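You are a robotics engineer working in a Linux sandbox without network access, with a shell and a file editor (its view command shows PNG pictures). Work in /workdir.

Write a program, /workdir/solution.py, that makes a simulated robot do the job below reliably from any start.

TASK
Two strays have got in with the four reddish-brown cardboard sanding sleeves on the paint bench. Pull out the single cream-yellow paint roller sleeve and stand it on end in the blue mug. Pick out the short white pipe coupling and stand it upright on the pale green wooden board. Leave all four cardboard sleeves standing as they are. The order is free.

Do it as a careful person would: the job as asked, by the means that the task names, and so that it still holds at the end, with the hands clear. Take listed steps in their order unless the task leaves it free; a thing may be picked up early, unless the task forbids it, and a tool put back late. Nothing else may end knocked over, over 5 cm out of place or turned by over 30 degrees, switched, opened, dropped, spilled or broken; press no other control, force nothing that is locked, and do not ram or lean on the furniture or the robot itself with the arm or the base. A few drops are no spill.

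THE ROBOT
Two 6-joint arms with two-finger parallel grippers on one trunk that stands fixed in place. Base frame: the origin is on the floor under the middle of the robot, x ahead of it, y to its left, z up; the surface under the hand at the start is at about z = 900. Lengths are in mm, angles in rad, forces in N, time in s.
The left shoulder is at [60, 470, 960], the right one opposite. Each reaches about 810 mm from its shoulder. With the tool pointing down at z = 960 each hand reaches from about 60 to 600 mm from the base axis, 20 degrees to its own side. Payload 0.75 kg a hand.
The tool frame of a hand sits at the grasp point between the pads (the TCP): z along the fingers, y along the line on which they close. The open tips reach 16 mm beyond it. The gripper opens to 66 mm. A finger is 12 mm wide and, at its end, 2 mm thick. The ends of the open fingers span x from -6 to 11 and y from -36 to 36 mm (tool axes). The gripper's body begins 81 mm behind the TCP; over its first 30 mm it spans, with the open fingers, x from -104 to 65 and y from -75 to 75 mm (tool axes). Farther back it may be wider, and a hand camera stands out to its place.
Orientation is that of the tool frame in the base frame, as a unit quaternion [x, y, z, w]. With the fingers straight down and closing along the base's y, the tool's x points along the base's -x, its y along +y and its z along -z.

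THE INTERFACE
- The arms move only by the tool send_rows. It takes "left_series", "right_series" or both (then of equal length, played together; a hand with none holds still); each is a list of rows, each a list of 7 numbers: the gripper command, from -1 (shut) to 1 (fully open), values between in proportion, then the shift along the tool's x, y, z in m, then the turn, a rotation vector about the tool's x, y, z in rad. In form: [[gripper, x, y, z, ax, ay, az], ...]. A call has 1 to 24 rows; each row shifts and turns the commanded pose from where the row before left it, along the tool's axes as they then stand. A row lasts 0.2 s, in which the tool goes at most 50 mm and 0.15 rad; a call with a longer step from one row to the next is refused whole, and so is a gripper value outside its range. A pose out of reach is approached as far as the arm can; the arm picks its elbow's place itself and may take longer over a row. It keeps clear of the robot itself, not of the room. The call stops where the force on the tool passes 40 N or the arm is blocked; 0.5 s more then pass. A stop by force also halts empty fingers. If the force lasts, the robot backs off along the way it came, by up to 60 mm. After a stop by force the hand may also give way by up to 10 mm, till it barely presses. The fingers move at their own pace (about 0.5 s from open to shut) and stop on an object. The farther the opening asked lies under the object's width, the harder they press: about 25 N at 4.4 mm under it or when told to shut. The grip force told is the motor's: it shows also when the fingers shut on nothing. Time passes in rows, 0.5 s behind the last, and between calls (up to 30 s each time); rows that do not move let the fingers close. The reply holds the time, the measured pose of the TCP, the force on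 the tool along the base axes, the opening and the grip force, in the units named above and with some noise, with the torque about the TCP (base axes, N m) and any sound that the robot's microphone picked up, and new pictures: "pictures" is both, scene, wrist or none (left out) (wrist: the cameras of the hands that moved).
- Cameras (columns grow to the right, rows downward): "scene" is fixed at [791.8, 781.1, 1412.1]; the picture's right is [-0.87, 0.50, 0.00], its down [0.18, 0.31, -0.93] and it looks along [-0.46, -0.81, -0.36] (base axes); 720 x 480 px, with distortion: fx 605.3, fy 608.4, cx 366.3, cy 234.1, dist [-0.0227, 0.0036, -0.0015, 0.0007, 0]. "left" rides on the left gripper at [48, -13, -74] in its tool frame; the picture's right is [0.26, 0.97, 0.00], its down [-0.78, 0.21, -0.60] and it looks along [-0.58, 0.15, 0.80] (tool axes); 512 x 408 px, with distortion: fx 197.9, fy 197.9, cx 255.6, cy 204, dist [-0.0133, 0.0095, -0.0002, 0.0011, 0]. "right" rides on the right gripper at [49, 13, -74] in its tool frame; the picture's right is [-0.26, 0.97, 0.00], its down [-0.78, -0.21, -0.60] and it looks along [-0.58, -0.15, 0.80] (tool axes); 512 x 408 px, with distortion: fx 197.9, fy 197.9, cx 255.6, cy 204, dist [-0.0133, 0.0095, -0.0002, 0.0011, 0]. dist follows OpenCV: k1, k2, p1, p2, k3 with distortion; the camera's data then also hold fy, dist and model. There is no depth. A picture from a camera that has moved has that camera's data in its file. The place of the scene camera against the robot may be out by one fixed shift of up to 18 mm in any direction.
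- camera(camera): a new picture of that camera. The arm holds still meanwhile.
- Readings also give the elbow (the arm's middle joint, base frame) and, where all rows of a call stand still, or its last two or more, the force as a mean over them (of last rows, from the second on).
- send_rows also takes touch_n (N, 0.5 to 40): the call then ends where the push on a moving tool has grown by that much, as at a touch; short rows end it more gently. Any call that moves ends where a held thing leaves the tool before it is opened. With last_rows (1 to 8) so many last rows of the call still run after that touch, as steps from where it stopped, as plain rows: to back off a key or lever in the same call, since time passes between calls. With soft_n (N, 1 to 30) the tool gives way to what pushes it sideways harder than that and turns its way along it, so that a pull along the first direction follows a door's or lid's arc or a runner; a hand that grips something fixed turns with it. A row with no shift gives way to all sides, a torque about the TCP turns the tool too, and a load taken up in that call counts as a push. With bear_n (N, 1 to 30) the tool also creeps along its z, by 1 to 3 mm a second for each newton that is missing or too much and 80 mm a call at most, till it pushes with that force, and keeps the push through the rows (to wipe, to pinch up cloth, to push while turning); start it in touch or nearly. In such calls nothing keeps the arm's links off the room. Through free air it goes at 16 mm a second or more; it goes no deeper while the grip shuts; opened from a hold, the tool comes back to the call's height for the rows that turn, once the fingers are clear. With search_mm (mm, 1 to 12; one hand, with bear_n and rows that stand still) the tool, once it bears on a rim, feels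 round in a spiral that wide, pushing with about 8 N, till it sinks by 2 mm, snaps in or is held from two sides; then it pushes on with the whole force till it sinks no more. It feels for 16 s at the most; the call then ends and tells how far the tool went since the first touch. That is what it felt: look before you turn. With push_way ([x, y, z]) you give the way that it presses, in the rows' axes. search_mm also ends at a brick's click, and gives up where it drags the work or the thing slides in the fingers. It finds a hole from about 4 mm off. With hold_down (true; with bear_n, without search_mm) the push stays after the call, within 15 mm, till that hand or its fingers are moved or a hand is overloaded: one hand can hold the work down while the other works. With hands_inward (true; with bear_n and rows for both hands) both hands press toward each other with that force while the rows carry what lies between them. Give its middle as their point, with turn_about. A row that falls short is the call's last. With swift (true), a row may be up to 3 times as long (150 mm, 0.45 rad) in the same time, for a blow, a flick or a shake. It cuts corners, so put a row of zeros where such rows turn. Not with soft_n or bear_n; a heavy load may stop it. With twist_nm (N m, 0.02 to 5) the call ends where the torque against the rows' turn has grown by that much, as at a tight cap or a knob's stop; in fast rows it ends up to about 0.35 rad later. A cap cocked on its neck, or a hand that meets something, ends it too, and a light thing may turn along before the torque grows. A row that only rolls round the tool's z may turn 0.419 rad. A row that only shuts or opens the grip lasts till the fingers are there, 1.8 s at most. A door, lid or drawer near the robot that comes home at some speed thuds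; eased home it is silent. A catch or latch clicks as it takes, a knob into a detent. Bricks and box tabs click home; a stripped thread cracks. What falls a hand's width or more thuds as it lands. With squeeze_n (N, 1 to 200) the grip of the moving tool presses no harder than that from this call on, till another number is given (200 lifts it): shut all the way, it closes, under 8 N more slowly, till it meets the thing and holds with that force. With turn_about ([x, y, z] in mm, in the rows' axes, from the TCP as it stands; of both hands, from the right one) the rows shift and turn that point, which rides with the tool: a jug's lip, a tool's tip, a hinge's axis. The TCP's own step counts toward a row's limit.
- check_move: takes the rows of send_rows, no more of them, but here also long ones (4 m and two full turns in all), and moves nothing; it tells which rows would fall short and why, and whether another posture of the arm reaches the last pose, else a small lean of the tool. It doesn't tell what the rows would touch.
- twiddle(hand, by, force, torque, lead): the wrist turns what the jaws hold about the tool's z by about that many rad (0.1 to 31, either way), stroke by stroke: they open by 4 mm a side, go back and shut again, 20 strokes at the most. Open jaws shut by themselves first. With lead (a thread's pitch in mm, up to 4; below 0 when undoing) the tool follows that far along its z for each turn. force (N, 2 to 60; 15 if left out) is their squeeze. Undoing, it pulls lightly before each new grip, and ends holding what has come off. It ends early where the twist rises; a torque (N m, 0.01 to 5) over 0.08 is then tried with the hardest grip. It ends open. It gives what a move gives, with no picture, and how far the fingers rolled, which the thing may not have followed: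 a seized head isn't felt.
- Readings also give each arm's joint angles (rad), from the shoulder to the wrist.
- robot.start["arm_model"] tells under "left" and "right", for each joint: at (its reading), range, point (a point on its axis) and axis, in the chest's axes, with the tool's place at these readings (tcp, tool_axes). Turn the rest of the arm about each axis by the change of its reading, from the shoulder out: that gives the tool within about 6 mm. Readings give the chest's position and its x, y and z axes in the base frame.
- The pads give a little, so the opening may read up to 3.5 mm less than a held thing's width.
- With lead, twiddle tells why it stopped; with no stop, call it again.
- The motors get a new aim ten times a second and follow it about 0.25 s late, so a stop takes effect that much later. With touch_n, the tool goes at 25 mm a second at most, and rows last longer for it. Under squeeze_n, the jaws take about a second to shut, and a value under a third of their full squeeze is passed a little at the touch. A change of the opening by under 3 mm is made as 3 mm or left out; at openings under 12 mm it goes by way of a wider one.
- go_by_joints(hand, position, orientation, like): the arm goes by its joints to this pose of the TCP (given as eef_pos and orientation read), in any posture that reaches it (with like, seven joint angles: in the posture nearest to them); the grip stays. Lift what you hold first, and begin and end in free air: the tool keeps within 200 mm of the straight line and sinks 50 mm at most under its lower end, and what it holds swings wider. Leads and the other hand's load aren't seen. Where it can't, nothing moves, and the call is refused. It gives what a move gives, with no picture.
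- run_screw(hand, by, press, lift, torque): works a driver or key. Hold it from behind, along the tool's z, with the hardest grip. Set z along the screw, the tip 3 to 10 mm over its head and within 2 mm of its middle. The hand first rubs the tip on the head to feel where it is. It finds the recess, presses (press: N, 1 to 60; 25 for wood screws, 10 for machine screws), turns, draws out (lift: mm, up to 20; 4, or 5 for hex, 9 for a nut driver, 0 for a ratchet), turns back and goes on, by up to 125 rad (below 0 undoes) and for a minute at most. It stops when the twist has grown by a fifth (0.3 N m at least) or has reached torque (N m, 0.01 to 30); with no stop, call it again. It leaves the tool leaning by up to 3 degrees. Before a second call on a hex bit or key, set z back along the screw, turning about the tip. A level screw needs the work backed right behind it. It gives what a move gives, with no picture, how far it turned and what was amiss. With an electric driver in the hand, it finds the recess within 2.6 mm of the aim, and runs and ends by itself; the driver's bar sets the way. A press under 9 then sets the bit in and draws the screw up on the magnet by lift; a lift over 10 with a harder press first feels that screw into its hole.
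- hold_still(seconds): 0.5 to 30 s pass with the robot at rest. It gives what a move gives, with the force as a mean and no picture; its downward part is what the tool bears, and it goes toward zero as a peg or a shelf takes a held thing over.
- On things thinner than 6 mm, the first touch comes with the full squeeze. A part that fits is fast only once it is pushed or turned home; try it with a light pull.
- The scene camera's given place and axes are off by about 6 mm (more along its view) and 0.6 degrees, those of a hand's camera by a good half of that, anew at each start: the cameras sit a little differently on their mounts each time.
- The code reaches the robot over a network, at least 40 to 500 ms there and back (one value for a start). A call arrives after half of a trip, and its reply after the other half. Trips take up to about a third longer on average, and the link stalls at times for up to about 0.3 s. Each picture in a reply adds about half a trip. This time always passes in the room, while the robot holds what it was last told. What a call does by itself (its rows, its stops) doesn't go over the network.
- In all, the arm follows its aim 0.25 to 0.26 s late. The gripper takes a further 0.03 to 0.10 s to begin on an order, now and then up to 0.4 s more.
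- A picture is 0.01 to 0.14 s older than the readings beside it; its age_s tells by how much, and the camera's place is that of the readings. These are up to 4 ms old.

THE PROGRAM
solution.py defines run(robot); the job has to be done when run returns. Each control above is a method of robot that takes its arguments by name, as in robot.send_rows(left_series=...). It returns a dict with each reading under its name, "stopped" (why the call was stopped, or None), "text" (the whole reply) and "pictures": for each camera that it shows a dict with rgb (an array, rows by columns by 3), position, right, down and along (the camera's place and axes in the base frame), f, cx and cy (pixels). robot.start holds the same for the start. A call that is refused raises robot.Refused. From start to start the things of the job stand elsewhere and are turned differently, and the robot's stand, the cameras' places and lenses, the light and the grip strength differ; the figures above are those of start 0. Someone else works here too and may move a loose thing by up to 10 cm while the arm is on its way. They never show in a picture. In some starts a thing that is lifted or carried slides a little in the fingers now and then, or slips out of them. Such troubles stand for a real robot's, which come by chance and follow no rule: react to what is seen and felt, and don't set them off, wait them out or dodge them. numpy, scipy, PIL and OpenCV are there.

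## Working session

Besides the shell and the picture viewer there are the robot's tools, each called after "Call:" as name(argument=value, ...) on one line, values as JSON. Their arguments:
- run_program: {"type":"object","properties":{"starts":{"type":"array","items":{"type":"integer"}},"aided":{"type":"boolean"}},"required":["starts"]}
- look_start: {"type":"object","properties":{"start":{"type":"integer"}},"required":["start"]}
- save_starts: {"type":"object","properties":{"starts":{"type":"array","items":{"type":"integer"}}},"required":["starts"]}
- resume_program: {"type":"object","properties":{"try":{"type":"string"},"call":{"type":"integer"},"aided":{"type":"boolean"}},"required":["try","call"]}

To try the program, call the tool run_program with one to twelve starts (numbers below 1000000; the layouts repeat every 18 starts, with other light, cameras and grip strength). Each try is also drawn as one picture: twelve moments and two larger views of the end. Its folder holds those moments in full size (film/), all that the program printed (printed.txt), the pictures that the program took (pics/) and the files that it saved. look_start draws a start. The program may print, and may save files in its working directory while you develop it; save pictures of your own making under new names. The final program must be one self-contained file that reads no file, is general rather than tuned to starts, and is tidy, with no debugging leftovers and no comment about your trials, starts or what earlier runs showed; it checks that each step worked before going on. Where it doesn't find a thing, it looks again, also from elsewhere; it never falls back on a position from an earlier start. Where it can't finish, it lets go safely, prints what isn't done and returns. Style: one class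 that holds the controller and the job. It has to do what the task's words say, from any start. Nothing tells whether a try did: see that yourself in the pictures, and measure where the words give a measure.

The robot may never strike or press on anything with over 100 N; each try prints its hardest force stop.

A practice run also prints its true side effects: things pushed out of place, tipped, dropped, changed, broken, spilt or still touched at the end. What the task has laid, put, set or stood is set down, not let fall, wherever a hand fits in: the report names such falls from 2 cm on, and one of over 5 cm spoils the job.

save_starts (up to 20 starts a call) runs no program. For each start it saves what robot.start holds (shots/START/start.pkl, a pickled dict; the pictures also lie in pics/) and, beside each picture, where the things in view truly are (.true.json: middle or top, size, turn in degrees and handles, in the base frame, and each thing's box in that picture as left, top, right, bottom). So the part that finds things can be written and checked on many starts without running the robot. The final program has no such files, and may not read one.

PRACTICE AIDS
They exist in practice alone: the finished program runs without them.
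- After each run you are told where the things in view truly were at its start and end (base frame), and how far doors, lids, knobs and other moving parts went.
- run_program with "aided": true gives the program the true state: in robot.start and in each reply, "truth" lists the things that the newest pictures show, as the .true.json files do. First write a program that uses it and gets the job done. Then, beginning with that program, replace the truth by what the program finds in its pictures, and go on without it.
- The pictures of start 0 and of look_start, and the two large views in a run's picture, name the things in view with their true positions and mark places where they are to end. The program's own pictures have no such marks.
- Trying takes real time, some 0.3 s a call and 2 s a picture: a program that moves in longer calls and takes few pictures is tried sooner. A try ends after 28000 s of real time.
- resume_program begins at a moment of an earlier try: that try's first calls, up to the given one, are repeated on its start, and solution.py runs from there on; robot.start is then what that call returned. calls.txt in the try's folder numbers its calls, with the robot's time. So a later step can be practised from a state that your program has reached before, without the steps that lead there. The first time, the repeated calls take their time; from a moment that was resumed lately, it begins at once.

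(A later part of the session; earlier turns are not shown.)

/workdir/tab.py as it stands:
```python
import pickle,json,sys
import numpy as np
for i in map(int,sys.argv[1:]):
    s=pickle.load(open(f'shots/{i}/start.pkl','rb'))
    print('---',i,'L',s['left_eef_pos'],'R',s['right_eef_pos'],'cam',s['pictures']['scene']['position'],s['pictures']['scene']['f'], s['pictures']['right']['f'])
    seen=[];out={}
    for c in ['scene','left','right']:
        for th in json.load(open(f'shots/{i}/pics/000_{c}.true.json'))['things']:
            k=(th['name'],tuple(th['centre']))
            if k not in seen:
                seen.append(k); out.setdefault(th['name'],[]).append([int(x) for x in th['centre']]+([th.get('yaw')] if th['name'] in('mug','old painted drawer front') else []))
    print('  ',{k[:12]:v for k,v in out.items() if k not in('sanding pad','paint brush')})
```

View /workdir/pics/m1.png

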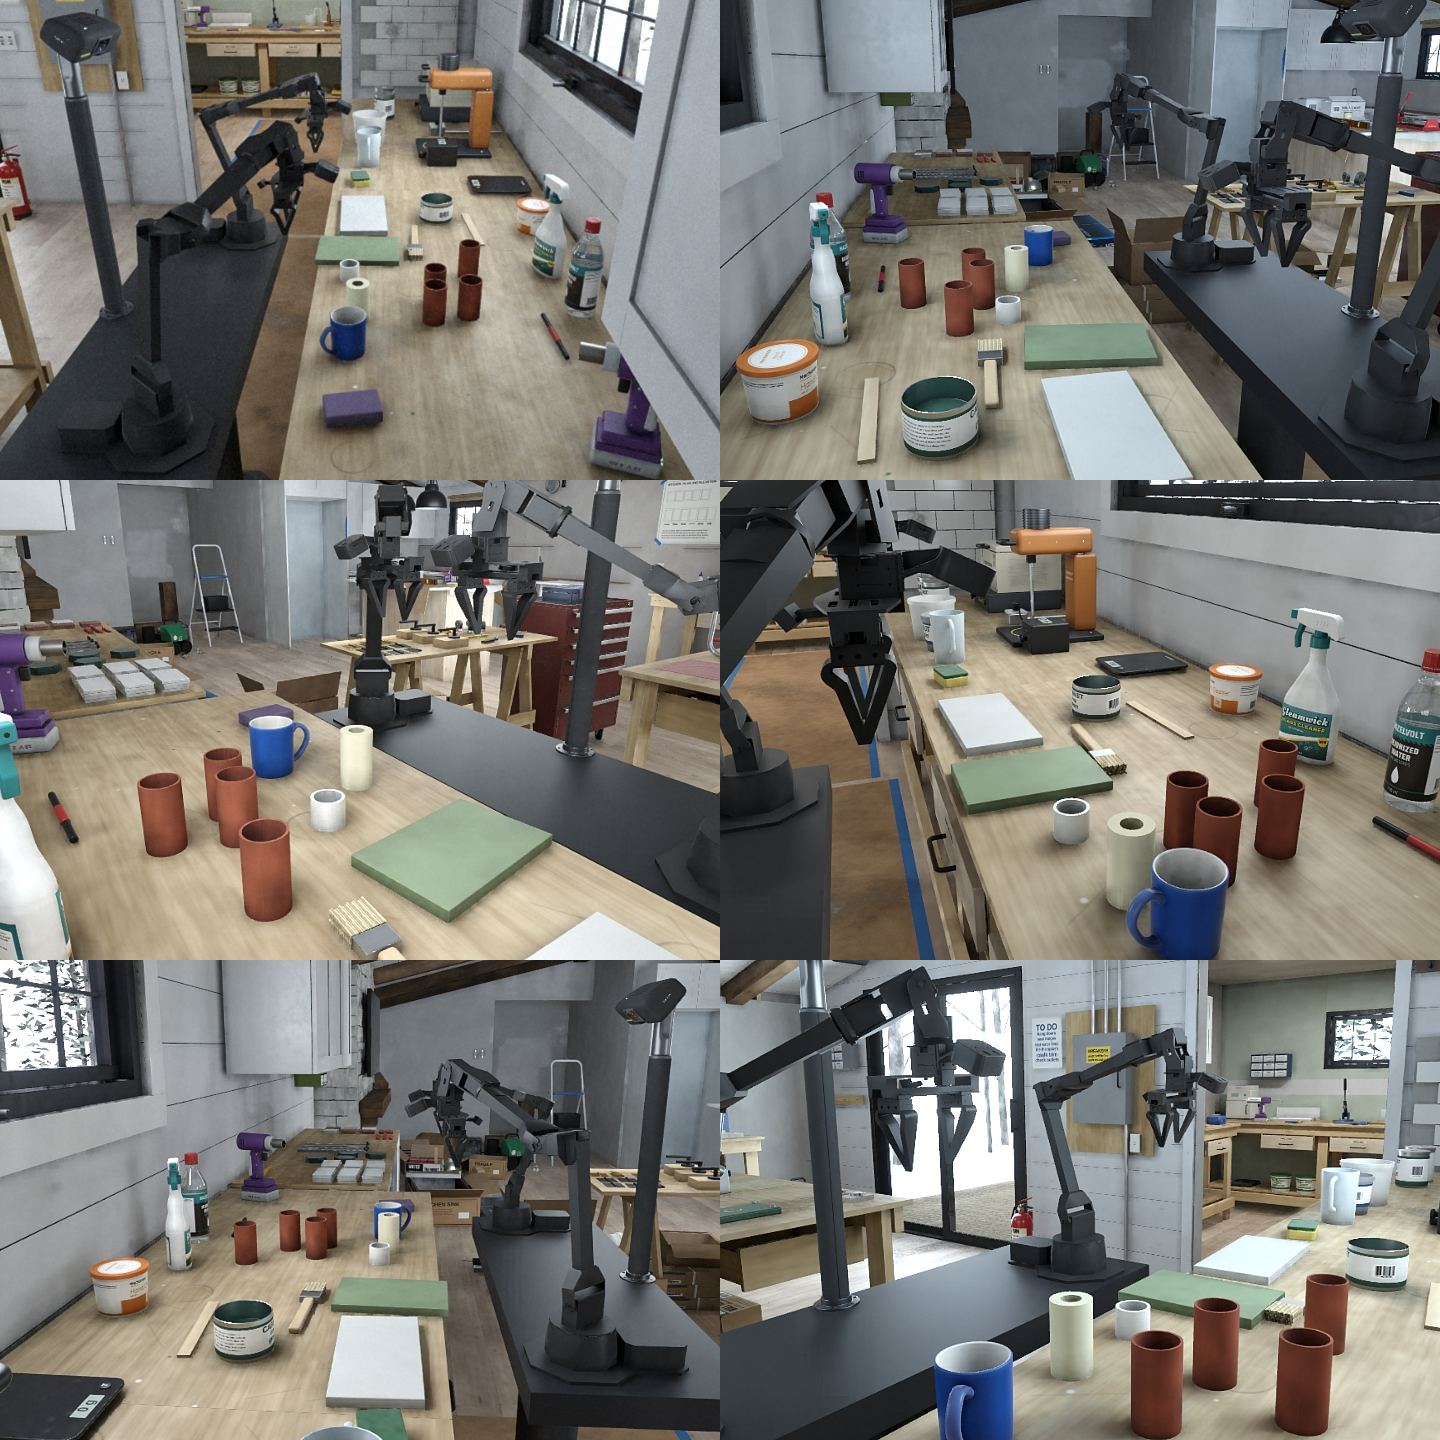

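View /workdir/pics/m2.png

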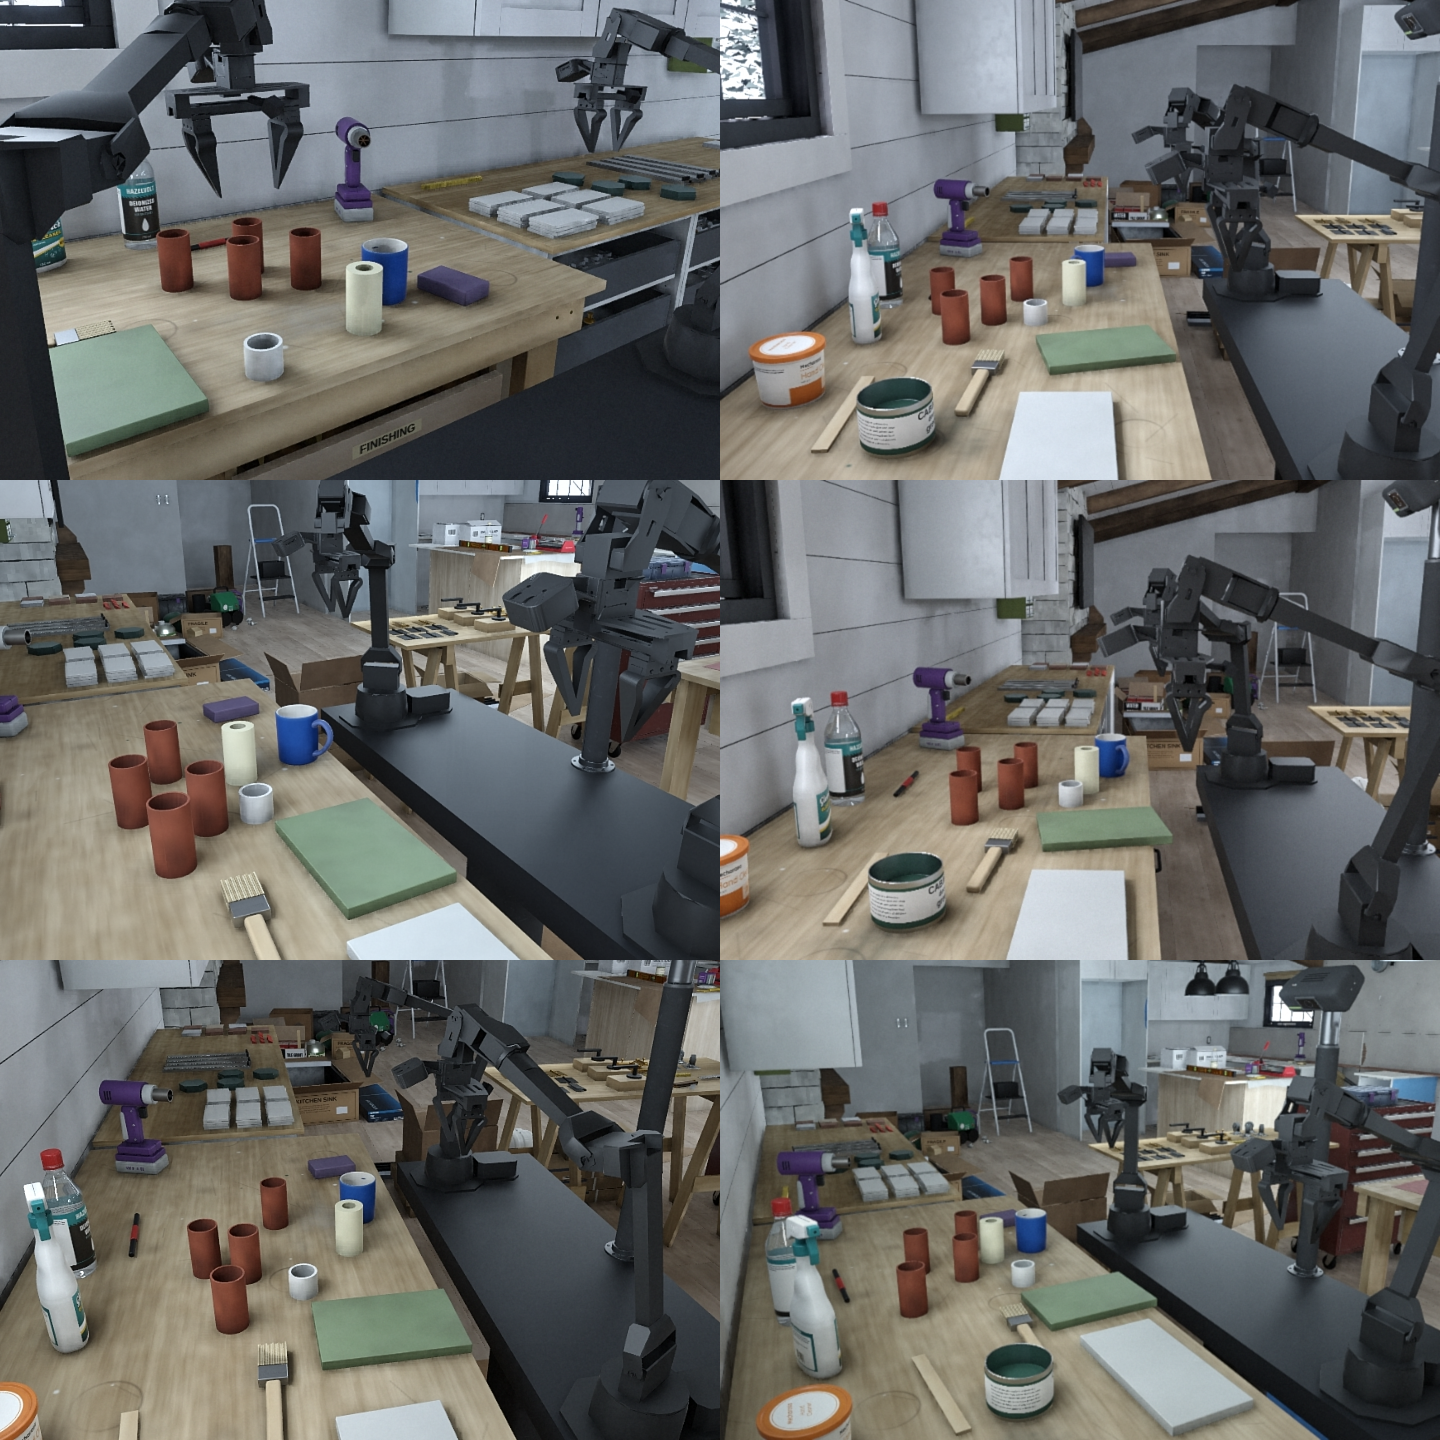

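```bash
cd /workdir; python3 -c "
import pickle,numpy as np,cv2
from PIL import Image
s=pickle.load(open('shots/0/start.pkl','rb'))
a=cv2.resize(s['pictures']['right']['rgb'],None,fx=2,fy=2,interpolation=cv2.INTER_CUBIC)
s=pickle.load(open('shots/9/start.pkl','rb'))
b=s['pictures']['scene']['rgb'][0:272,0:300]
b=((b/255.)**0.5*255).astype(np.uint8)
b=cv2.resize(b,None,fx=3,fy=3,interpolation=cv2.INTER_CUBIC)
Image.fromarray(np.hstack([a,b])).save('pics/a.png')
"
cat > solution.py <<'E'
import numpy as np, os, sys, time
def run(robot):
    print(os.getcwd(), sys.version, [m for m in dir(robot) if not m.startswith('_')])
    print(robot.start.get('truth'))
    def show(r):
        print(r['time_s'], r['right_eef_pos'], r['right_orientation'], r['right_contact_force'], r['right_width'], r['right_finger_force'], r['stopped'])
    show(robot.start)
    r=robot.send_rows(right_series=[[1,0,0,0,0,0,0]]); print(r['text']); print(r.keys())
    for i in range(3):
        show(robot.send_rows(right_series=[[1,0,0,0,0,0,0]]))
    print('x 30')
    show(robot.send_rows(right_series=[[1,-.03,0,0,0,0,0]]))
    show(robot.send_rows(right_series=[[1,0,0,0,0,0,0]]))
    print('x 1 steps')
    for i in range(6):
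        show(robot.send_rows(right_series=[[1,-.001,0,0,0,0,0]]))
    print('x -1 steps')
    for i in range(10):
        show(robot.send_rows(right_series=[[1,.001,0,0,0,0,0]]))
    print('z 2 steps')
    for i in range(6):
        show(robot.send_rows(right_series=[[1,0,0,0.002,0,0,0]]))
    print('z -2 steps')
    for i in range(10):
        show(robot.send_rows(right_series=[[1,0,0,-0.002,0,0,0]]))
    print('y 2 steps')
    for i in range(6):
        show(robot.send_rows(right_series=[[1,0,0.002,0,0,0,0]]))
    for i in range(6):
        show(robot.send_rows(right_series=[[1,0,-0.002,0,0,0,0]]))
    r=robot.check_move(right_series=[[1,-.5,0,0,0,0,0]]); print(r)
    r=robot.check_move(right_series=[[1,-.05,0,0,0,0,0]]); print(r)
    r=robot.camera(camera='right'); print(r['text'], r.keys())
    for g in (0.5,0,-0.5,-1,1):
        r=robot.send_rows(right_series=[[g,0,0,0,0,0,0]],pictures='wrist'); show(r)
E
```

```text
(no output)
```

View /workdir/pics/a.png

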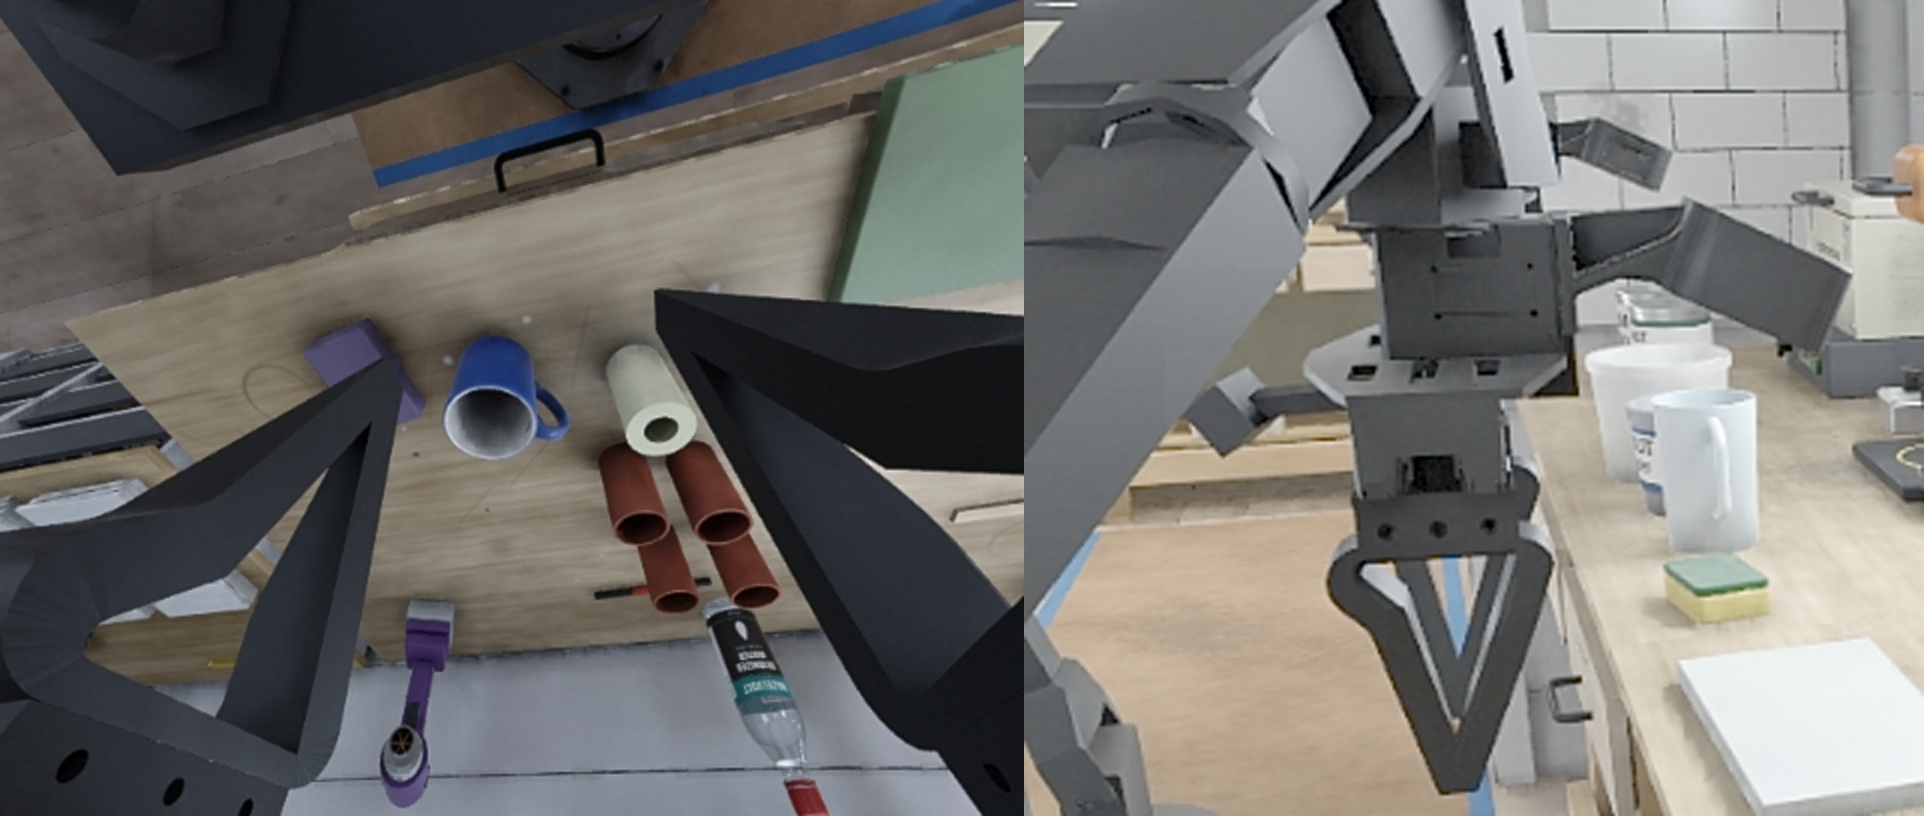

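Call:
run_program(starts=[0], aided=true)

```text
start 0: the program ran to its end; ended at 44 s after 58 calls; force stops 0; side effects: none; picture: runs/002_start0/film.png
truly, at the start (base frame, mm): small roller sleeve middle [451.0, -154.0, 950.0], turned 0.0 degrees; mug middle [430.0, -276.0, 947.0], turned 56.0 degrees; drain coupling middle [429.0, -76.0, 922.0], turned 144.0 degrees; old painted drawer front middle [342.0, 140.0, 909.0], turned 89.0 degrees; sanding sleeve middle [576.0, -175.0, 950.0], turned -124.0 degrees; sanding sleeve middle [590.0, -96.0, 950.0], turned 180.0 degrees; sanding sleeve middle [727.0, -140.0, 950.0], turned 26.0 degrees; sanding sleeve middle [730.0, -50.0, 950.0], turned -59.0 degrees; primed drawer front middle [398.0, 454.0, 909.0], turned -88.0 degrees; sanding pad middle [398.0, -420.0, 914.0], turned -80.0 degrees; open paint can middle [638.0, 434.0, 937.0], turned -90.0 degrees; paint brush middle [559.0, 249.0, 908.0], turned 88.0 degrees
truly, at the end (base frame, mm): small roller sleeve middle [451.0, -154.0, 950.0], turned 0.0 degrees; mug middle [430.0, -276.0, 947.0], turned 56.0 degrees; drain coupling middle [429.0, -76.0, 922.0], turned 144.0 degrees; old painted drawer front middle [342.0, 140.0, 909.0], turned 89.0 degrees; sanding sleeve middle [576.0, -175.0, 950.0], turned -124.0 degrees; sanding sleeve middle [590.0, -96.0, 950.0], turned 180.0 degrees; sanding sleeve middle [727.0, -140.0, 950.0], turned 26.0 degrees; sanding sleeve middle [730.0, -50.0, 950.0], turned -59.0 degrees; primed drawer front middle [398.0, 454.0, 909.0], turned -88.0 degrees; sanding pad middle [398.0, -420.0, 914.0], turned -80.0 degrees; open paint can middle [638.0, 434.0, 937.0], turned -90.0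 degrees; paint brush middle [559.0, 249.0, 908.0], turned 88.0 degrees
': [230.0, 44.0, 18.0], 'yaw': 88.0, 'tilt': 1, 'foot_top_z': [898.0, 919.0]}], 'pictures': {}}
{'stopped': None, 'text': 'every row is in reach', 'every row is in reach': '', 'truth': [{'name': 'small roller sleeve', 'centre': [451.0, -154.0, 950.0], 'size': [56.0, 56.0, 100.0], 'yaw': 0.0, 'tilt': 0, 'foot_top_z': [900.0, 1000.0]}, {'name': 'mug', 'centre': [430.0, -276.0, 947.0], 'size': [116.0, 78.0, 95.0], 'yaw': 56.0, 'tilt': 0, 'foot_top_z': [900.0, 995.0], 'handles': [[460.0, -232.0, 955.0]]}, {'name': 'drain coupling', 'centre': [429.0, -76.0, 922.0], 'size': [52.0, 52.0, 45.0], 'yaw': 144.0, 'tilt': 0, 'foot_top_z': [900.0, 945.0]}, {'name': 'old painted drawer front', 'centre': [342.0, 140.0, 909.0], 'size': [240.0, 160.0, 18.0], 'yaw': 89.0, 'tilt': 0, 'foot_top_z': [900.0, 918.0]}, {'name': 'sanding sleeve', 'centre': [576.0, -175.0, 950.0], 'size': [56.0, 56.0, 100.0], 'yaw': -124.0, 'tilt': 0, 'foot_top_z': [900.0, 1000.0]}, {'name': 'sanding sleeve', 'centre': [590.0, -96.0, 950.0], 'size': [56.0, 56.0, 100.0], 'yaw': 180.0, 'tilt': 0, 'foot_top_z': [900.0, 1000.0]}, {'name': 'sanding sleeve', 'centre': [727.0, -140.0, 950.0], 'size': [56.0, 56.0, 100.0], 'yaw': 26.0, 'tilt': 0, 'foot_top_z': [900.0, 1000.0]}, {'name': 'sanding sleeve', 'centre': [730.0, -50.0, 950.0], 'size': [56.0, 56.0, 100.0], 'yaw': -59.0, 'tilt': 0, 'foot_top_z': [900.0, 1000.0]}, {'name': 'primed drawer front', 'centre': [398.0, 454.0, 909.0], 'size': [300.0, 150.0, 18.0], 'yaw': -88.0, 'tilt': 0, 'foot_top_z': [900.0, 918.0]}, {'name': 'sanding pad', 'centre': [398.0, -420.0, 914.0], 'size': [70.0, 110.0, 28.0], 'yaw': -80.0, 'tilt': 0, 'foot_top_z': [900.0, 928.0]}, {'name': 'open paint can', 'centre': [638.0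, 434.0, 937.0], 'size': [104.0, 104.0, 75.0], 'yaw': -90.0, 'tilt': 0, 'foot_top_z': [900.0, 975.0]}, {'name': 'paint brush', 'centre': [559.0, 249.0, 908.0], 'size': [230.0, 44.0, 18.0], 'yaw': 88.0, 'tilt': 1, 'foot_top_z': [898.0, 919.0]}], 'pictures': {}}
taken dict_keys(['stopped', 'text', 'taken', 'truth', 'pictures'])
39.6 [301.8, -223.4, 1185.4] [0.001, 1.0, -0.008, -0.007] [12.3, 14.4, 14.5] 49.9 0.1 None
40.6 [301.8, -223.5, 1185.5] [0.001, 1.0, -0.008, -0.007] [6.0, 6.4, 4.9] 32.9 0.1 None
41.6 [301.7, -223.6, 1185.5] [0.001, 1.0, -0.008, -0.007] [6.6, 5.7, 4.0] 17.0 0.1 None
42.6 [301.7, -223.7, 1185.6] [0.001, 1.0, -0.008, -0.007] [6.1, 7.4, 5.2] 0.0 19.2 None
43.8 [301.6, -223.8, 1185.7] [0.001, 1.0, -0.008, -0.007] [6.5, 6.6, 4.4] 66.0 0.0 None
```

```bash
cd /workdir; ls runs/* runs/002_start0/*/; cut -c1-420 runs/002_start0/printed.txt | grep -v "^\[{'name"; head -8 runs/002_start0/calls.txt
```

```text
runs/002_start0:
calls.txt
film
film.png
pics
printed.txt
solution.py

runs/002_start0/film/:
00_0s.png
01_5s.png
02_11s.png
03_11s.png
04_16s.png
05_22s.png
06_27s.png
07_32s.png
08_38s.png
09_38s.png
10_44s.png
11_44s.png

runs/002_start0/pics/:
000_left.json
000_left.png
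000_right.json
000_right.png
000_scene.json
000_scene.png
060_right.json
060_right.png
061_right.json
061_right.png
062_right.json
062_right.png
063_right.json
063_right.png
064_right.json
064_right.png
065_right.json
065_right.png
/workdir/runs/002_start0 3.13.15 (main, Aug  5 2026, 12:25:43) [GCC 15.3.0] ['Refused', 'start']
0.0 [272.7, -226.7, 1182.6] [0.0, 1.0, -0.004, -0.002] [-0.3, -0.5, -0.6] 66.0 0.1 None
time_s: 0.8
left_eef_pos: [300.6, 470.0, 1179.1]
left_orientation: [0.001, 1.0, 0.001, -0.004]
left_contact_force: [2.1, 1.7, 1.0]
left_mean force: [0.62, 1.05, 1.28]
left_wrist_torque: [-0.1, -0.01, -0.06]
left_width: 66.0
left_finger_force: 0.0
left_joint angles: [0.002, -0.311, 0.0, 1.487, -0.002, 1.972, -0.002]
left_elbow: [25.1, 469.8, 1263.9]
right_eef_pos: [272.8, -226.6, 1182.5]
right_orientation: [0.0, 1.0, -0.003, -0.002]
right_contact_force: [-0.1, 3.1, 2.1]
right_mean force: [0.21, 1.26, 1.18]
right_wrist_torque: [-0.1, -0.05, -0.08]
right_width: 66.0
right_finger_force: 0.0
right_joint angles: [0.853, -0.03, 0.0, 1.187, -0.002, 1.993, 0.852]
right_elbow: [93.1, -432.2, 1262.1]
right joints allow a turn about the tool's z of: [2.094, -3.84]
chest position: [-0.0, 0.0, 959.9]
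chest axes: [[1.0, 0.0, 0.0], [0.0, 1.0, 0.0], [0.0, 0.0, 1.0]]
dict_keys(['stopped', 'text', 'time_s', 'left_eef_pos', 'left_orientation', 'left_contact_force', 'left_mean force', 'left_wrist_torque', 'left_width', 'left_finger_force', 'left_joint angles', 'left_elbow', 'right_eef_pos', 'right_orientation', 'right_contact_force', 'right_mean force', 'right_wrist_torque', 'right_width', 'right_finger_force', 'right_joint angles', 'right_elbow', "right joints allow a turn about th
1.5 [272.8, -226.6, 1182.5] [0.0, 1.0, -0.003, -0.002] [0.3, 2.4, 2.0] 66.0 0.1 None
2.3 [272.8, -226.7, 1182.5] [0.0, 1.0, -0.003, -0.002] [-0.3, 2.2, 1.8] 66.0 0.1 None
3.1 [272.8, -226.7, 1182.5] [0.0, 1.0, -0.003, -0.002] [0.1, 1.7, 0.8] 66.0 0.1 None
x 30
3.9 [299.0, -228.6, 1184.0] [0.001, 1.0, -0.002, -0.001] [-12.0, -10.9, -15.8] 66.0 0.0 None
4.6 [299.9, -228.8, 1184.5] [0.001, 1.0, -0.002, -0.001] [-11.8, -9.9, -14.1] 66.0 0.2 None
x 1 steps
5.4 [300.8, -228.0, 1183.9] [0.001, 1.0, -0.002, -0.001] [-11.7, -10.5, -15.8] 66.0 0.1 None
6.2 [301.8, -228.7, 1184.0] [0.001, 1.0, -0.002, -0.001] [-11.7, -9.9, -15.1] 66.0 0.1 None
6.9 [302.7, -228.2, 1183.7] [0.001, 1.0, -0.002, -0.001] [-11.6, -10.3, -15.9] 66.0 0.0 None
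7.7 [304.5, -228.1, 1184.6] [0.001, 1.0, -0.002, -0.001] [-12.8, -10.5, -15.5] 66.0 0.1 None
8.5 [306.5, -227.7, 1184.2] [0.001, 1.0, -0.002, -0.001] [-12.2, -10.0, -15.4] 66.0 0.1 None
9.2 [306.7, -227.7, 1184.2] [0.001, 1.0, -0.002, -0.001] [-10.6, -9.5, -13.4] 66.0 0.1 None
x -1 steps
10.0 [306.8, -227.8, 1184.3] [0.001, 1.0, -0.002, -0.001] [-10.4, -8.5, -12.1] 66.0 0.0 None
10.8 [306.9, -227.7, 1184.4] [0.001, 1.0, -0.001, -0.001] [-3.9, -3.4, -4.4] 66.0 0.0 None
11.5 [306.9, -227.7, 1183.7] [0.001, 1.0, -0.002, -0.002] [5.4, 4.4, 10.5] 66.0 0.0 None
12.3 [306.5, -227.6, 1182.5] [0.001, 1.0, -0.003, -0.003] [7.5, 7.5, 10.8] 66.0 0.2 None
13.1 [306.2, -227.4, 1181.3] [0.001, 1.0, -0.004, -0.004] [9.6, 6.5, 12.0] 66.0 0.1 None
13.8 [305.6, -227.3, 1179.7] [0.001, 1.0, -0.005, -0.005] [10.2, 8.1, 13.3] 66.0 0.1 None
14.6 [305.6, -226.9, 1178.9] [0.001, 1.0, -0.006, -0.006] [11.8, 9.4, 12.9] 66.0 0.0 None
15.4 [304.5, -226.1, 1178.4] [0.001, 1.0, -0.006, -0.006] [10.7, 8.7, 12.8] 66.0 0.1 None
16.1 [303.6, -225.1, 1178.6] [0.001, 1.0, -0.007, -0.006] [7.3, 5.5, 6.3] 66.0 0.0 None
16.9 [302.6, -224.5, 1178.3] [0.001, 1.0, -0.007, -0.006] [12.4, 10.3, 12.3] 66.0 0.1 None
z 2 steps
17.7 [302.8, -224.1, 1175.2] [0.001, 1.0, -0.009, -0.008] [12.6, 11.2, 14.3] 66.0 0.0 None
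18.4 [302.9, -223.5, 1173.7] [0.001, 1.0, -0.009, -0.009] [13.7, 12.1, 14.1] 66.0 0.2 None
19.2 [302.5, -223.7, 1171.0] [0.001, 1.0, -0.009, -0.009] [12.7, 11.7, 15.5] 66.0 0.0 None
20.0 [302.0, -224.3, 1169.7] [0.001, 1.0, -0.009, -0.008] [13.5, 12.3, 13.9] 66.0 0.1 None
20.8 [302.3, -223.9, 1165.9] [0.001, 1.0, -0.009, -0.009] [13.4, 12.5, 13.8] 66.0 0.0 None
21.5 [302.2, -223.8, 1164.6] [0.001, 1.0, -0.009, -0.009] [12.5, 12.8, 13.1] 66.0 0.1 None
z -2 steps
22.3 [302.0, -224.0, 1164.9] [0.001, 1.0, -0.009, -0.009] [8.9, 7.5, 4.7] 66.0 0.0 None
23.1 [300.8, -225.1, 1165.8] [0.001, 1.0, -0.01, -0.01] [-1.2, -3.0, -10.2] 66.0 0.1 None
23.8 [300.3, -225.5, 1170.6] [0.001, 1.0, -0.008, -0.008] [-3.4, -3.7, -11.1] 66.0 0.0 None
24.6 [300.0, -226.0, 1173.7] [0.001, 1.0, -0.007, -0.007] [-4.1, -6.1, -11.9] 66.0 0.0 None
25.4 [298.7, -226.4, 1177.8] [0.001, 1.0, -0.006, -0.005] [-6.8, -7.7, -12.8] 66.0 0.1 None
26.1 [298.5, -226.5, 1182.3] [0.001, 1.0, -0.003, -0.003] [-9.7, -11.2, -14.5] 66.0 0.1 None
26.9 [297.7, -227.4, 1184.5] [0.001, 1.0, -0.003, -0.003] [-9.8, -10.6, -14.4] 66.0 0.0 None
27.7 [297.4, -227.6, 1187.7] [0.001, 1.0, -0.002, -0.002] [-10.5, -11.5, -16.5] 66.0 0.0 None
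28.4 [297.2, -227.9, 1189.5] [0.001, 1.0, -0.002, -0.002] [-10.1, -11.4, -15.6] 66.0 0.1 None
29.2 [297.5, -227.8, 1192.5] [0.001, 1.0, -0.002, -0.002] [-11.3, -11.6, -15.9] 66.0 0.1 None
y 2 steps
30.0 [297.5, -226.8, 1192.2] [0.001, 1.0, -0.002, -0.002] [-11.0, -11.8, -16.8] 66.0 0.0 None
30.7 [297.9, -225.7, 1192.0] [0.001, 1.0, -0.002, -0.002] [-10.3, -12.4, -16.3] 66.0 0.0 None
31.5 [297.8, -223.1, 1192.6] [0.0, 1.0, -0.002, -0.002] [-9.1, -11.3, -15.8] 66.0 0.0 None
32.3 [297.7, -220.9, 1192.1] [0.0, 1.0, -0.002, -0.002] [-9.0, -12.7, -16.4] 66.0 0.0 None
33.0 [297.5, -218.9, 1192.1] [0.0, 1.0, -0.002, -0.002] [-10.6, -11.1, -16.2] 66.0 0.1 None
33.8 [297.2, -216.9, 1191.9] [0.0, 1.0, -0.002, -0.002] [-10.7, -12.6, -17.3] 66.0 0.1 None
34.6 [297.3, -216.8, 1192.0] [0.0, 1.0, -0.002, -0.001] [-6.7, -4.9, -7.8] 66.0 0.0 None
35.4 [297.5, -217.0, 1192.0] [0.0, 1.0, -0.002, -0.002] [4.0, 5.0, 8.1] 66.0 0.1 None
36.1 [299.0, -219.1, 1190.1] [0.0, 1.0, -0.004, -0.004] [7.6, 9.6, 11.9] 66.0 0.1 None
36.9 [300.0, -220.0, 1187.1] [0.0, 1.0, -0.007, -0.007] [9.6, 12.2, 13.4] 66.0 0.1 None
37.7 [300.2, -220.3, 1187.0] [0.0, 1.0, -0.007, -0.007] [10.3, 13.0, 13.1] 66.0 0.1 None
38.4 [301.5, -223.0, 1185.5] [0.0, 1.0, -0.009, -0.009] [12.7, 13.5, 13.9] 66.0 0.0 None
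{'stopped': None, 'text': 'right hand would fall short: row 1 (row 1: joint 5 at its end (1 is at the shoulder); short by 409.0 mm and 0.0 rad; no clear posture reaches the last pose from here)', 'right hand would fall short': 'row 1 (row 1: joint 5 at its end (1 is at the shoulder); short by 409.0 mm and 0.0 rad; no clear posture reaches the last pose from here)', 'truth': [{'name': 'small roller sleeve', 'centre': 
{'stopped': None, 'text': 'every row is in reach', 'every row is in reach': '', 'truth': [{'name': 'small roller sleeve', 'centre': [451.0, -154.0, 950.0], 'size': [56.0, 56.0, 100.0], 'yaw': 0.0, 'tilt': 0, 'foot_top_z': [900.0, 1000.0]}, {'name': 'mug', 'centre': [430.0, -276.0, 947.0], 'size': [116.0, 78.0, 95.0], 'yaw': 56.0, 'tilt': 0, 'foot_top_z': [900.0, 995.0], 'handles': [[460.0, -232.0, 955.0]]}, {'name': 
taken dict_keys(['stopped', 'text', 'taken', 'truth', 'pictures'])
39.6 [301.8, -223.4, 1185.4] [0.001, 1.0, -0.008, -0.007] [12.3, 14.4, 14.5] 49.9 0.1 None
40.6 [301.8, -223.5, 1185.5] [0.001, 1.0, -0.008, -0.007] [6.0, 6.4, 4.9] 32.9 0.1 None
41.6 [301.7, -223.6, 1185.5] [0.001, 1.0, -0.008, -0.007] [6.6, 5.7, 4.0] 17.0 0.1 None
42.6 [301.7, -223.7, 1185.6] [0.001, 1.0, -0.008, -0.007] [6.1, 7.4, 5.2] 0.0 19.2 None
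43.8 [301.6, -223.8, 1185.7] [0.001, 1.0, -0.008, -0.007] [6.5, 6.6, 4.4] 66.0 0.0 None
1 0.8 s send_rows
2 1.5 s send_rows
3 2.3 s send_rows
4 3.1 s send_rows
5 3.9 s send_rows
6 4.6 s send_rows
7 5.4 s send_rows
8 6.2 s send_rows
```

Call:
save_starts(starts=[18,19,20,21,22,23,24,25,26,27,28,29,30,31,32,33,34,35,36,37])

```text
shots/18: start.pkl, pics/000_scene.true.json, pics/000_right.true.json, pics/000_left.true.json
shots/19: start.pkl, pics/000_scene.true.json, pics/000_right.true.json, pics/000_left.true.json
shots/20: start.pkl, pics/000_scene.true.json, pics/000_right.true.json, pics/000_left.true.json
shots/21: start.pkl, pics/000_scene.true.json, pics/000_right.true.json, pics/000_left.true.json
shots/22: start.pkl, pics/000_scene.true.json, pics/000_right.true.json, pics/000_left.true.json
shots/23: start.pkl, pics/000_scene.true.json, pics/000_right.true.json, pics/000_left.true.json
shots/24: start.pkl, pics/000_scene.true.json, pics/000_right.true.json, pics/000_left.true.json
shots/25: start.pkl, pics/000_scene.true.json, pics/000_right.true.json, pics/000_left.true.json
shots/26: start.pkl, pics/000_scene.true.json, pics/000_right.true.json, pics/000_left.true.json
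shots/27: start.pkl, pics/000_scene.true.json, pics/000_right.true.json, pics/000_left.true.json
shots/28: start.pkl, pics/000_scene.true.json, pics/000_right.true.json, pics/000_left.true.json
shots/29: start.pkl, pics/000_scene.true.json, pics/000_right.true.json, pics/000_left.true.json
shots/30: start.pkl, pics/000_scene.true.json, pics/000_right.true.json, pics/000_left.true.json
shots/31: start.pkl, pics/000_scene.true.json, pics/000_right.true.json, pics/000_left.true.json
shots/32: start.pkl, pics/000_scene.true.json, pics/000_right.true.json, pics/000_left.true.json
shots/33: start.pkl, pics/000_scene.true.json, pics/000_right.true.json, pics/000_left.true.json
shots/34: start.pkl, pics/000_scene.true.json, pics/000_right.true.json, pics/000_left.true.json
shots/35: start.pkl, pics/000_scene.true.json, pics/000_right.true.json, pics/000_left.true.json
shots/36: start.pkl, pics/000_scene.true.json, pics/000_right.true.json, pics/000_left.true.json
shots/37: start.pkl, pics/000_scene.true.json, pics/000_right.true.json, pics/000_left.true.json
```

Call:
save_starts(starts=[38,39,40,41,42,43,44,45,46,47,48,49,50,51,52,53,54,55,56,57])

```text
shots/38: start.pkl, pics/000_scene.true.json, pics/000_right.true.json, pics/000_left.true.json
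shots/39: start.pkl, pics/000_scene.true.json, pics/000_right.true.json, pics/000_left.true.json
shots/40: start.pkl, pics/000_scene.true.json, pics/000_right.true.json, pics/000_left.true.json
shots/41: start.pkl, pics/000_scene.true.json, pics/000_right.true.json, pics/000_left.true.json
shots/42: start.pkl, pics/000_scene.true.json, pics/000_right.true.json, pics/000_left.true.json
shots/43: start.pkl, pics/000_scene.true.json, pics/000_right.true.json, pics/000_left.true.json
shots/44: start.pkl, pics/000_scene.true.json, pics/000_right.true.json, pics/000_left.true.json
shots/45: start.pkl, pics/000_scene.true.json, pics/000_right.true.json, pics/000_left.true.json
shots/46: start.pkl, pics/000_scene.true.json, pics/000_right.true.json, pics/000_left.true.json
shots/47: start.pkl, pics/000_scene.true.json, pics/000_right.true.json, pics/000_left.true.json
shots/48: start.pkl, pics/000_scene.true.json, pics/000_right.true.json, pics/000_left.true.json
shots/49: start.pkl, pics/000_scene.true.json, pics/000_right.true.json, pics/000_left.true.json
shots/50: start.pkl, pics/000_scene.true.json, pics/000_right.true.json, pics/000_left.true.json
shots/51: start.pkl, pics/000_scene.true.json, pics/000_right.true.json, pics/000_left.true.json
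shots/52: start.pkl, pics/000_scene.true.json, pics/000_right.true.json, pics/000_left.true.json
shots/53: start.pkl, pics/000_scene.true.json, pics/000_right.true.json, pics/000_left.true.json
shots/54: start.pkl, pics/000_scene.true.json, pics/000_right.true.json, pics/000_left.true.json
shots/55: start.pkl, pics/000_scene.true.json, pics/000_right.true.json, pics/000_left.true.json
shots/56: start.pkl, pics/000_scene.true.json, pics/000_right.true.json, pics/000_left.true.json
shots/57: start.pkl, pics/000_scene.true.json, pics/000_right.true.json, pics/000_left.true.json
```

```bash
cd /workdir; python3 -c "
import pickle,numpy as np
from PIL import Image
im=Image.new('RGB',(512*4,408*3))
for j,(i,c) in enumerate([(2,'left'),(4,'right'),(5,'left'),(5,'right'),(6,'right'),(8,'left'),(9,'right'),(10,'left'),(12,'left'),(13,'right'),(16,'left'),(17,'right')]):
    s=pickle.load(open(f'shots/{i+18}/start.pkl','rb'))
    im.paste(Image.fromarray(s['pictures'][c]['rgb']),((j%4)*512,(j//4)*408))
im.save('pics/a.png')
"; python3 tab.py 18 19 36 37
```

```text
--- 18 L [301.1, 470.0, 1178.5] R [298.9, -190.5, 1181.7] cam [ 881.4  746.8 1367.9] 577.7 197.9
   {'small roller': [[451, -154, 950]], 'mug': [[430, -276, 947, 56.0]], 'drain coupli': [[429, -76, 922]], 'old painted ': [[342, 140, 909, 89.0]], 'sanding slee': [[576, -175, 950], [590, -96, 950], [727, -140, 950], [730, -50, 950]], 'primed drawe': [[398, 454, 909]], 'open paint c': [[638, 434, 937]]}
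--- 19 L [300.5, 470.2, 1158.4] R [290.9, -202.5, 1182.3] cam [ 992.9 1213.5 1385.4] 632.8 197.9
   {'small roller': [[584, -164, 950]], 'mug': [[532, -287, 947, 31.0]], 'drain coupli': [[562, -40, 922]], 'old painted ': [[476, 204, 909, -97.0]], 'sanding slee': [[797, -210, 950], [735, 19, 950], [846, -44, 950], [849, 144, 950]], 'primed drawe': [[575, 550, 909]]}
--- 36 L [300.8, 470.1, 1178.4] R [299.4, -190.1, 1181.8] cam [ 865. 1106. 1539.] 632.8 197.9
   {'small roller': [[451, -154, 950]], 'mug': [[430, -276, 947, 56.0]], 'drain coupli': [[429, -76, 922]], 'old painted ': [[342, 140, 909, 89.0]], 'sanding slee': [[576, -175, 950], [590, -96, 950], [727, -140, 950], [730, -50, 950]], 'primed drawe': [[398, 454, 909]], 'open paint c': [[638, 434, 937]]}
--- 37 L [300.3, 470.2, 1158.4] R [283.9, -212.4, 1182.4] cam [ 927.2  858.3 1357.4] 586.9 197.9
   {'small roller': [[584, -164, 950]], 'mug': [[532, -287, 947, 31.0]], 'drain coupli': [[562, -40, 922]], 'old painted ': [[476, 204, 909, -97.0]], 'sanding slee': [[797, -210, 950], [735, 19, 950], [846, -44, 950], [849, 144, 950]], 'primed drawe': [[575, 550, 909]]}
```

View /workdir/pics/a.png

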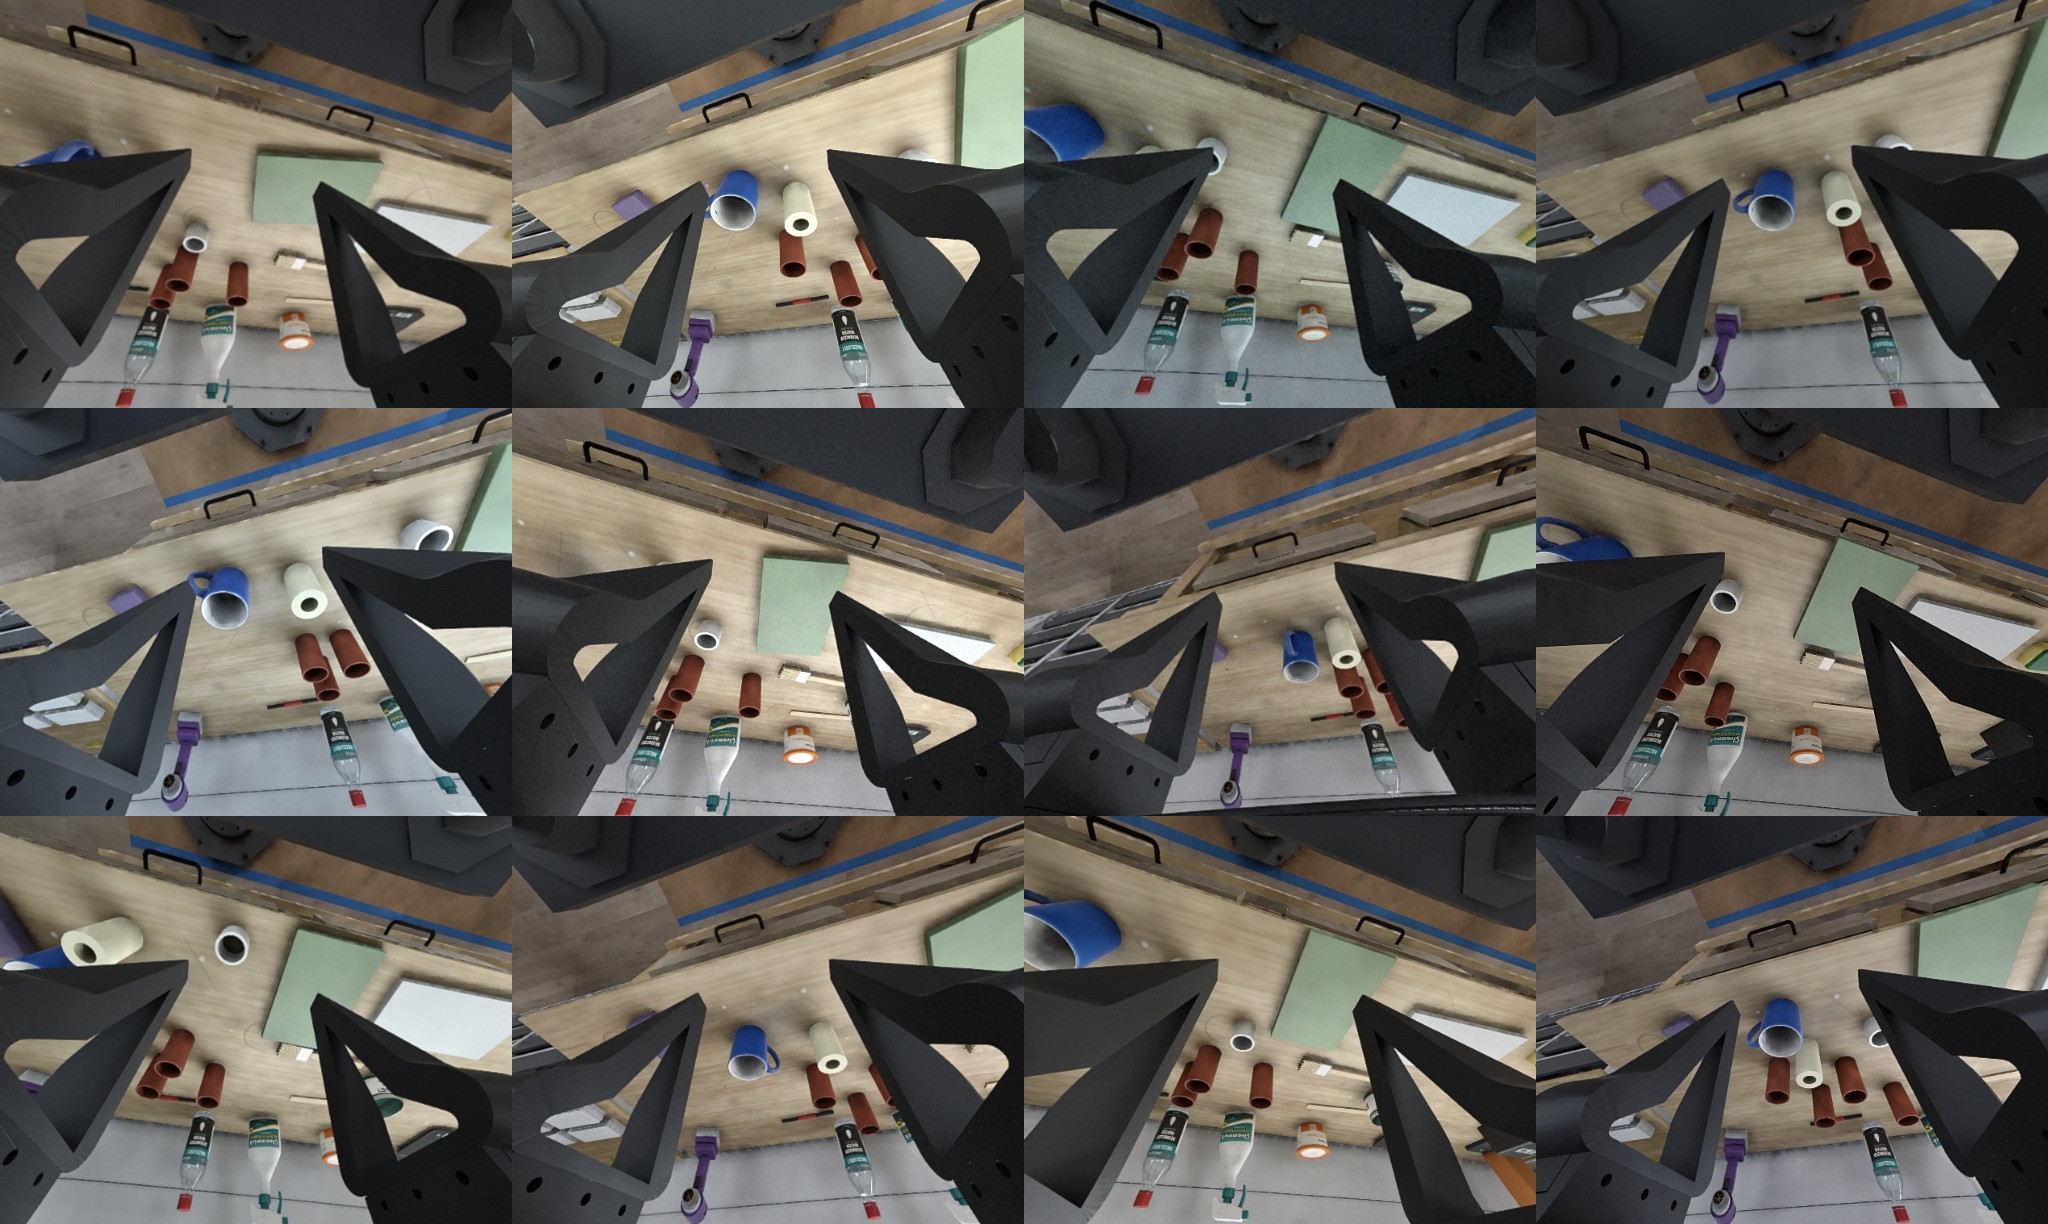

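```bash
cd /workdir; python3 -c "
import numpy as np,cv2
o=[]
for n in (65,62,64):
    a=cv2.imread(f'runs/002_start0/pics/0{n}_right.png')[110:330,110:420]
    a=((a/255.)**0.55*255).astype(np.uint8)
    o.append(cv2.resize(a,None,fx=2,fy=2,interpolation=cv2.INTER_CUBIC))
a=cv2.imread(f'runs/002_start0/pics/065_right.png')
a=((a/255.)**0.55*255).astype(np.uint8)
b=np.hstack([cv2.resize(a[160:260,130:230],(930,930),interpolation=cv2.INTER_CUBIC),cv2.resize(a[120:220,310:410],(930,930),interpolation=cv2.INTER_CUBIC)])[:700]
cv2.imwrite('pics/a.png',np.vstack([np.hstack(o),b]))
"
```

```text
(no output)
```

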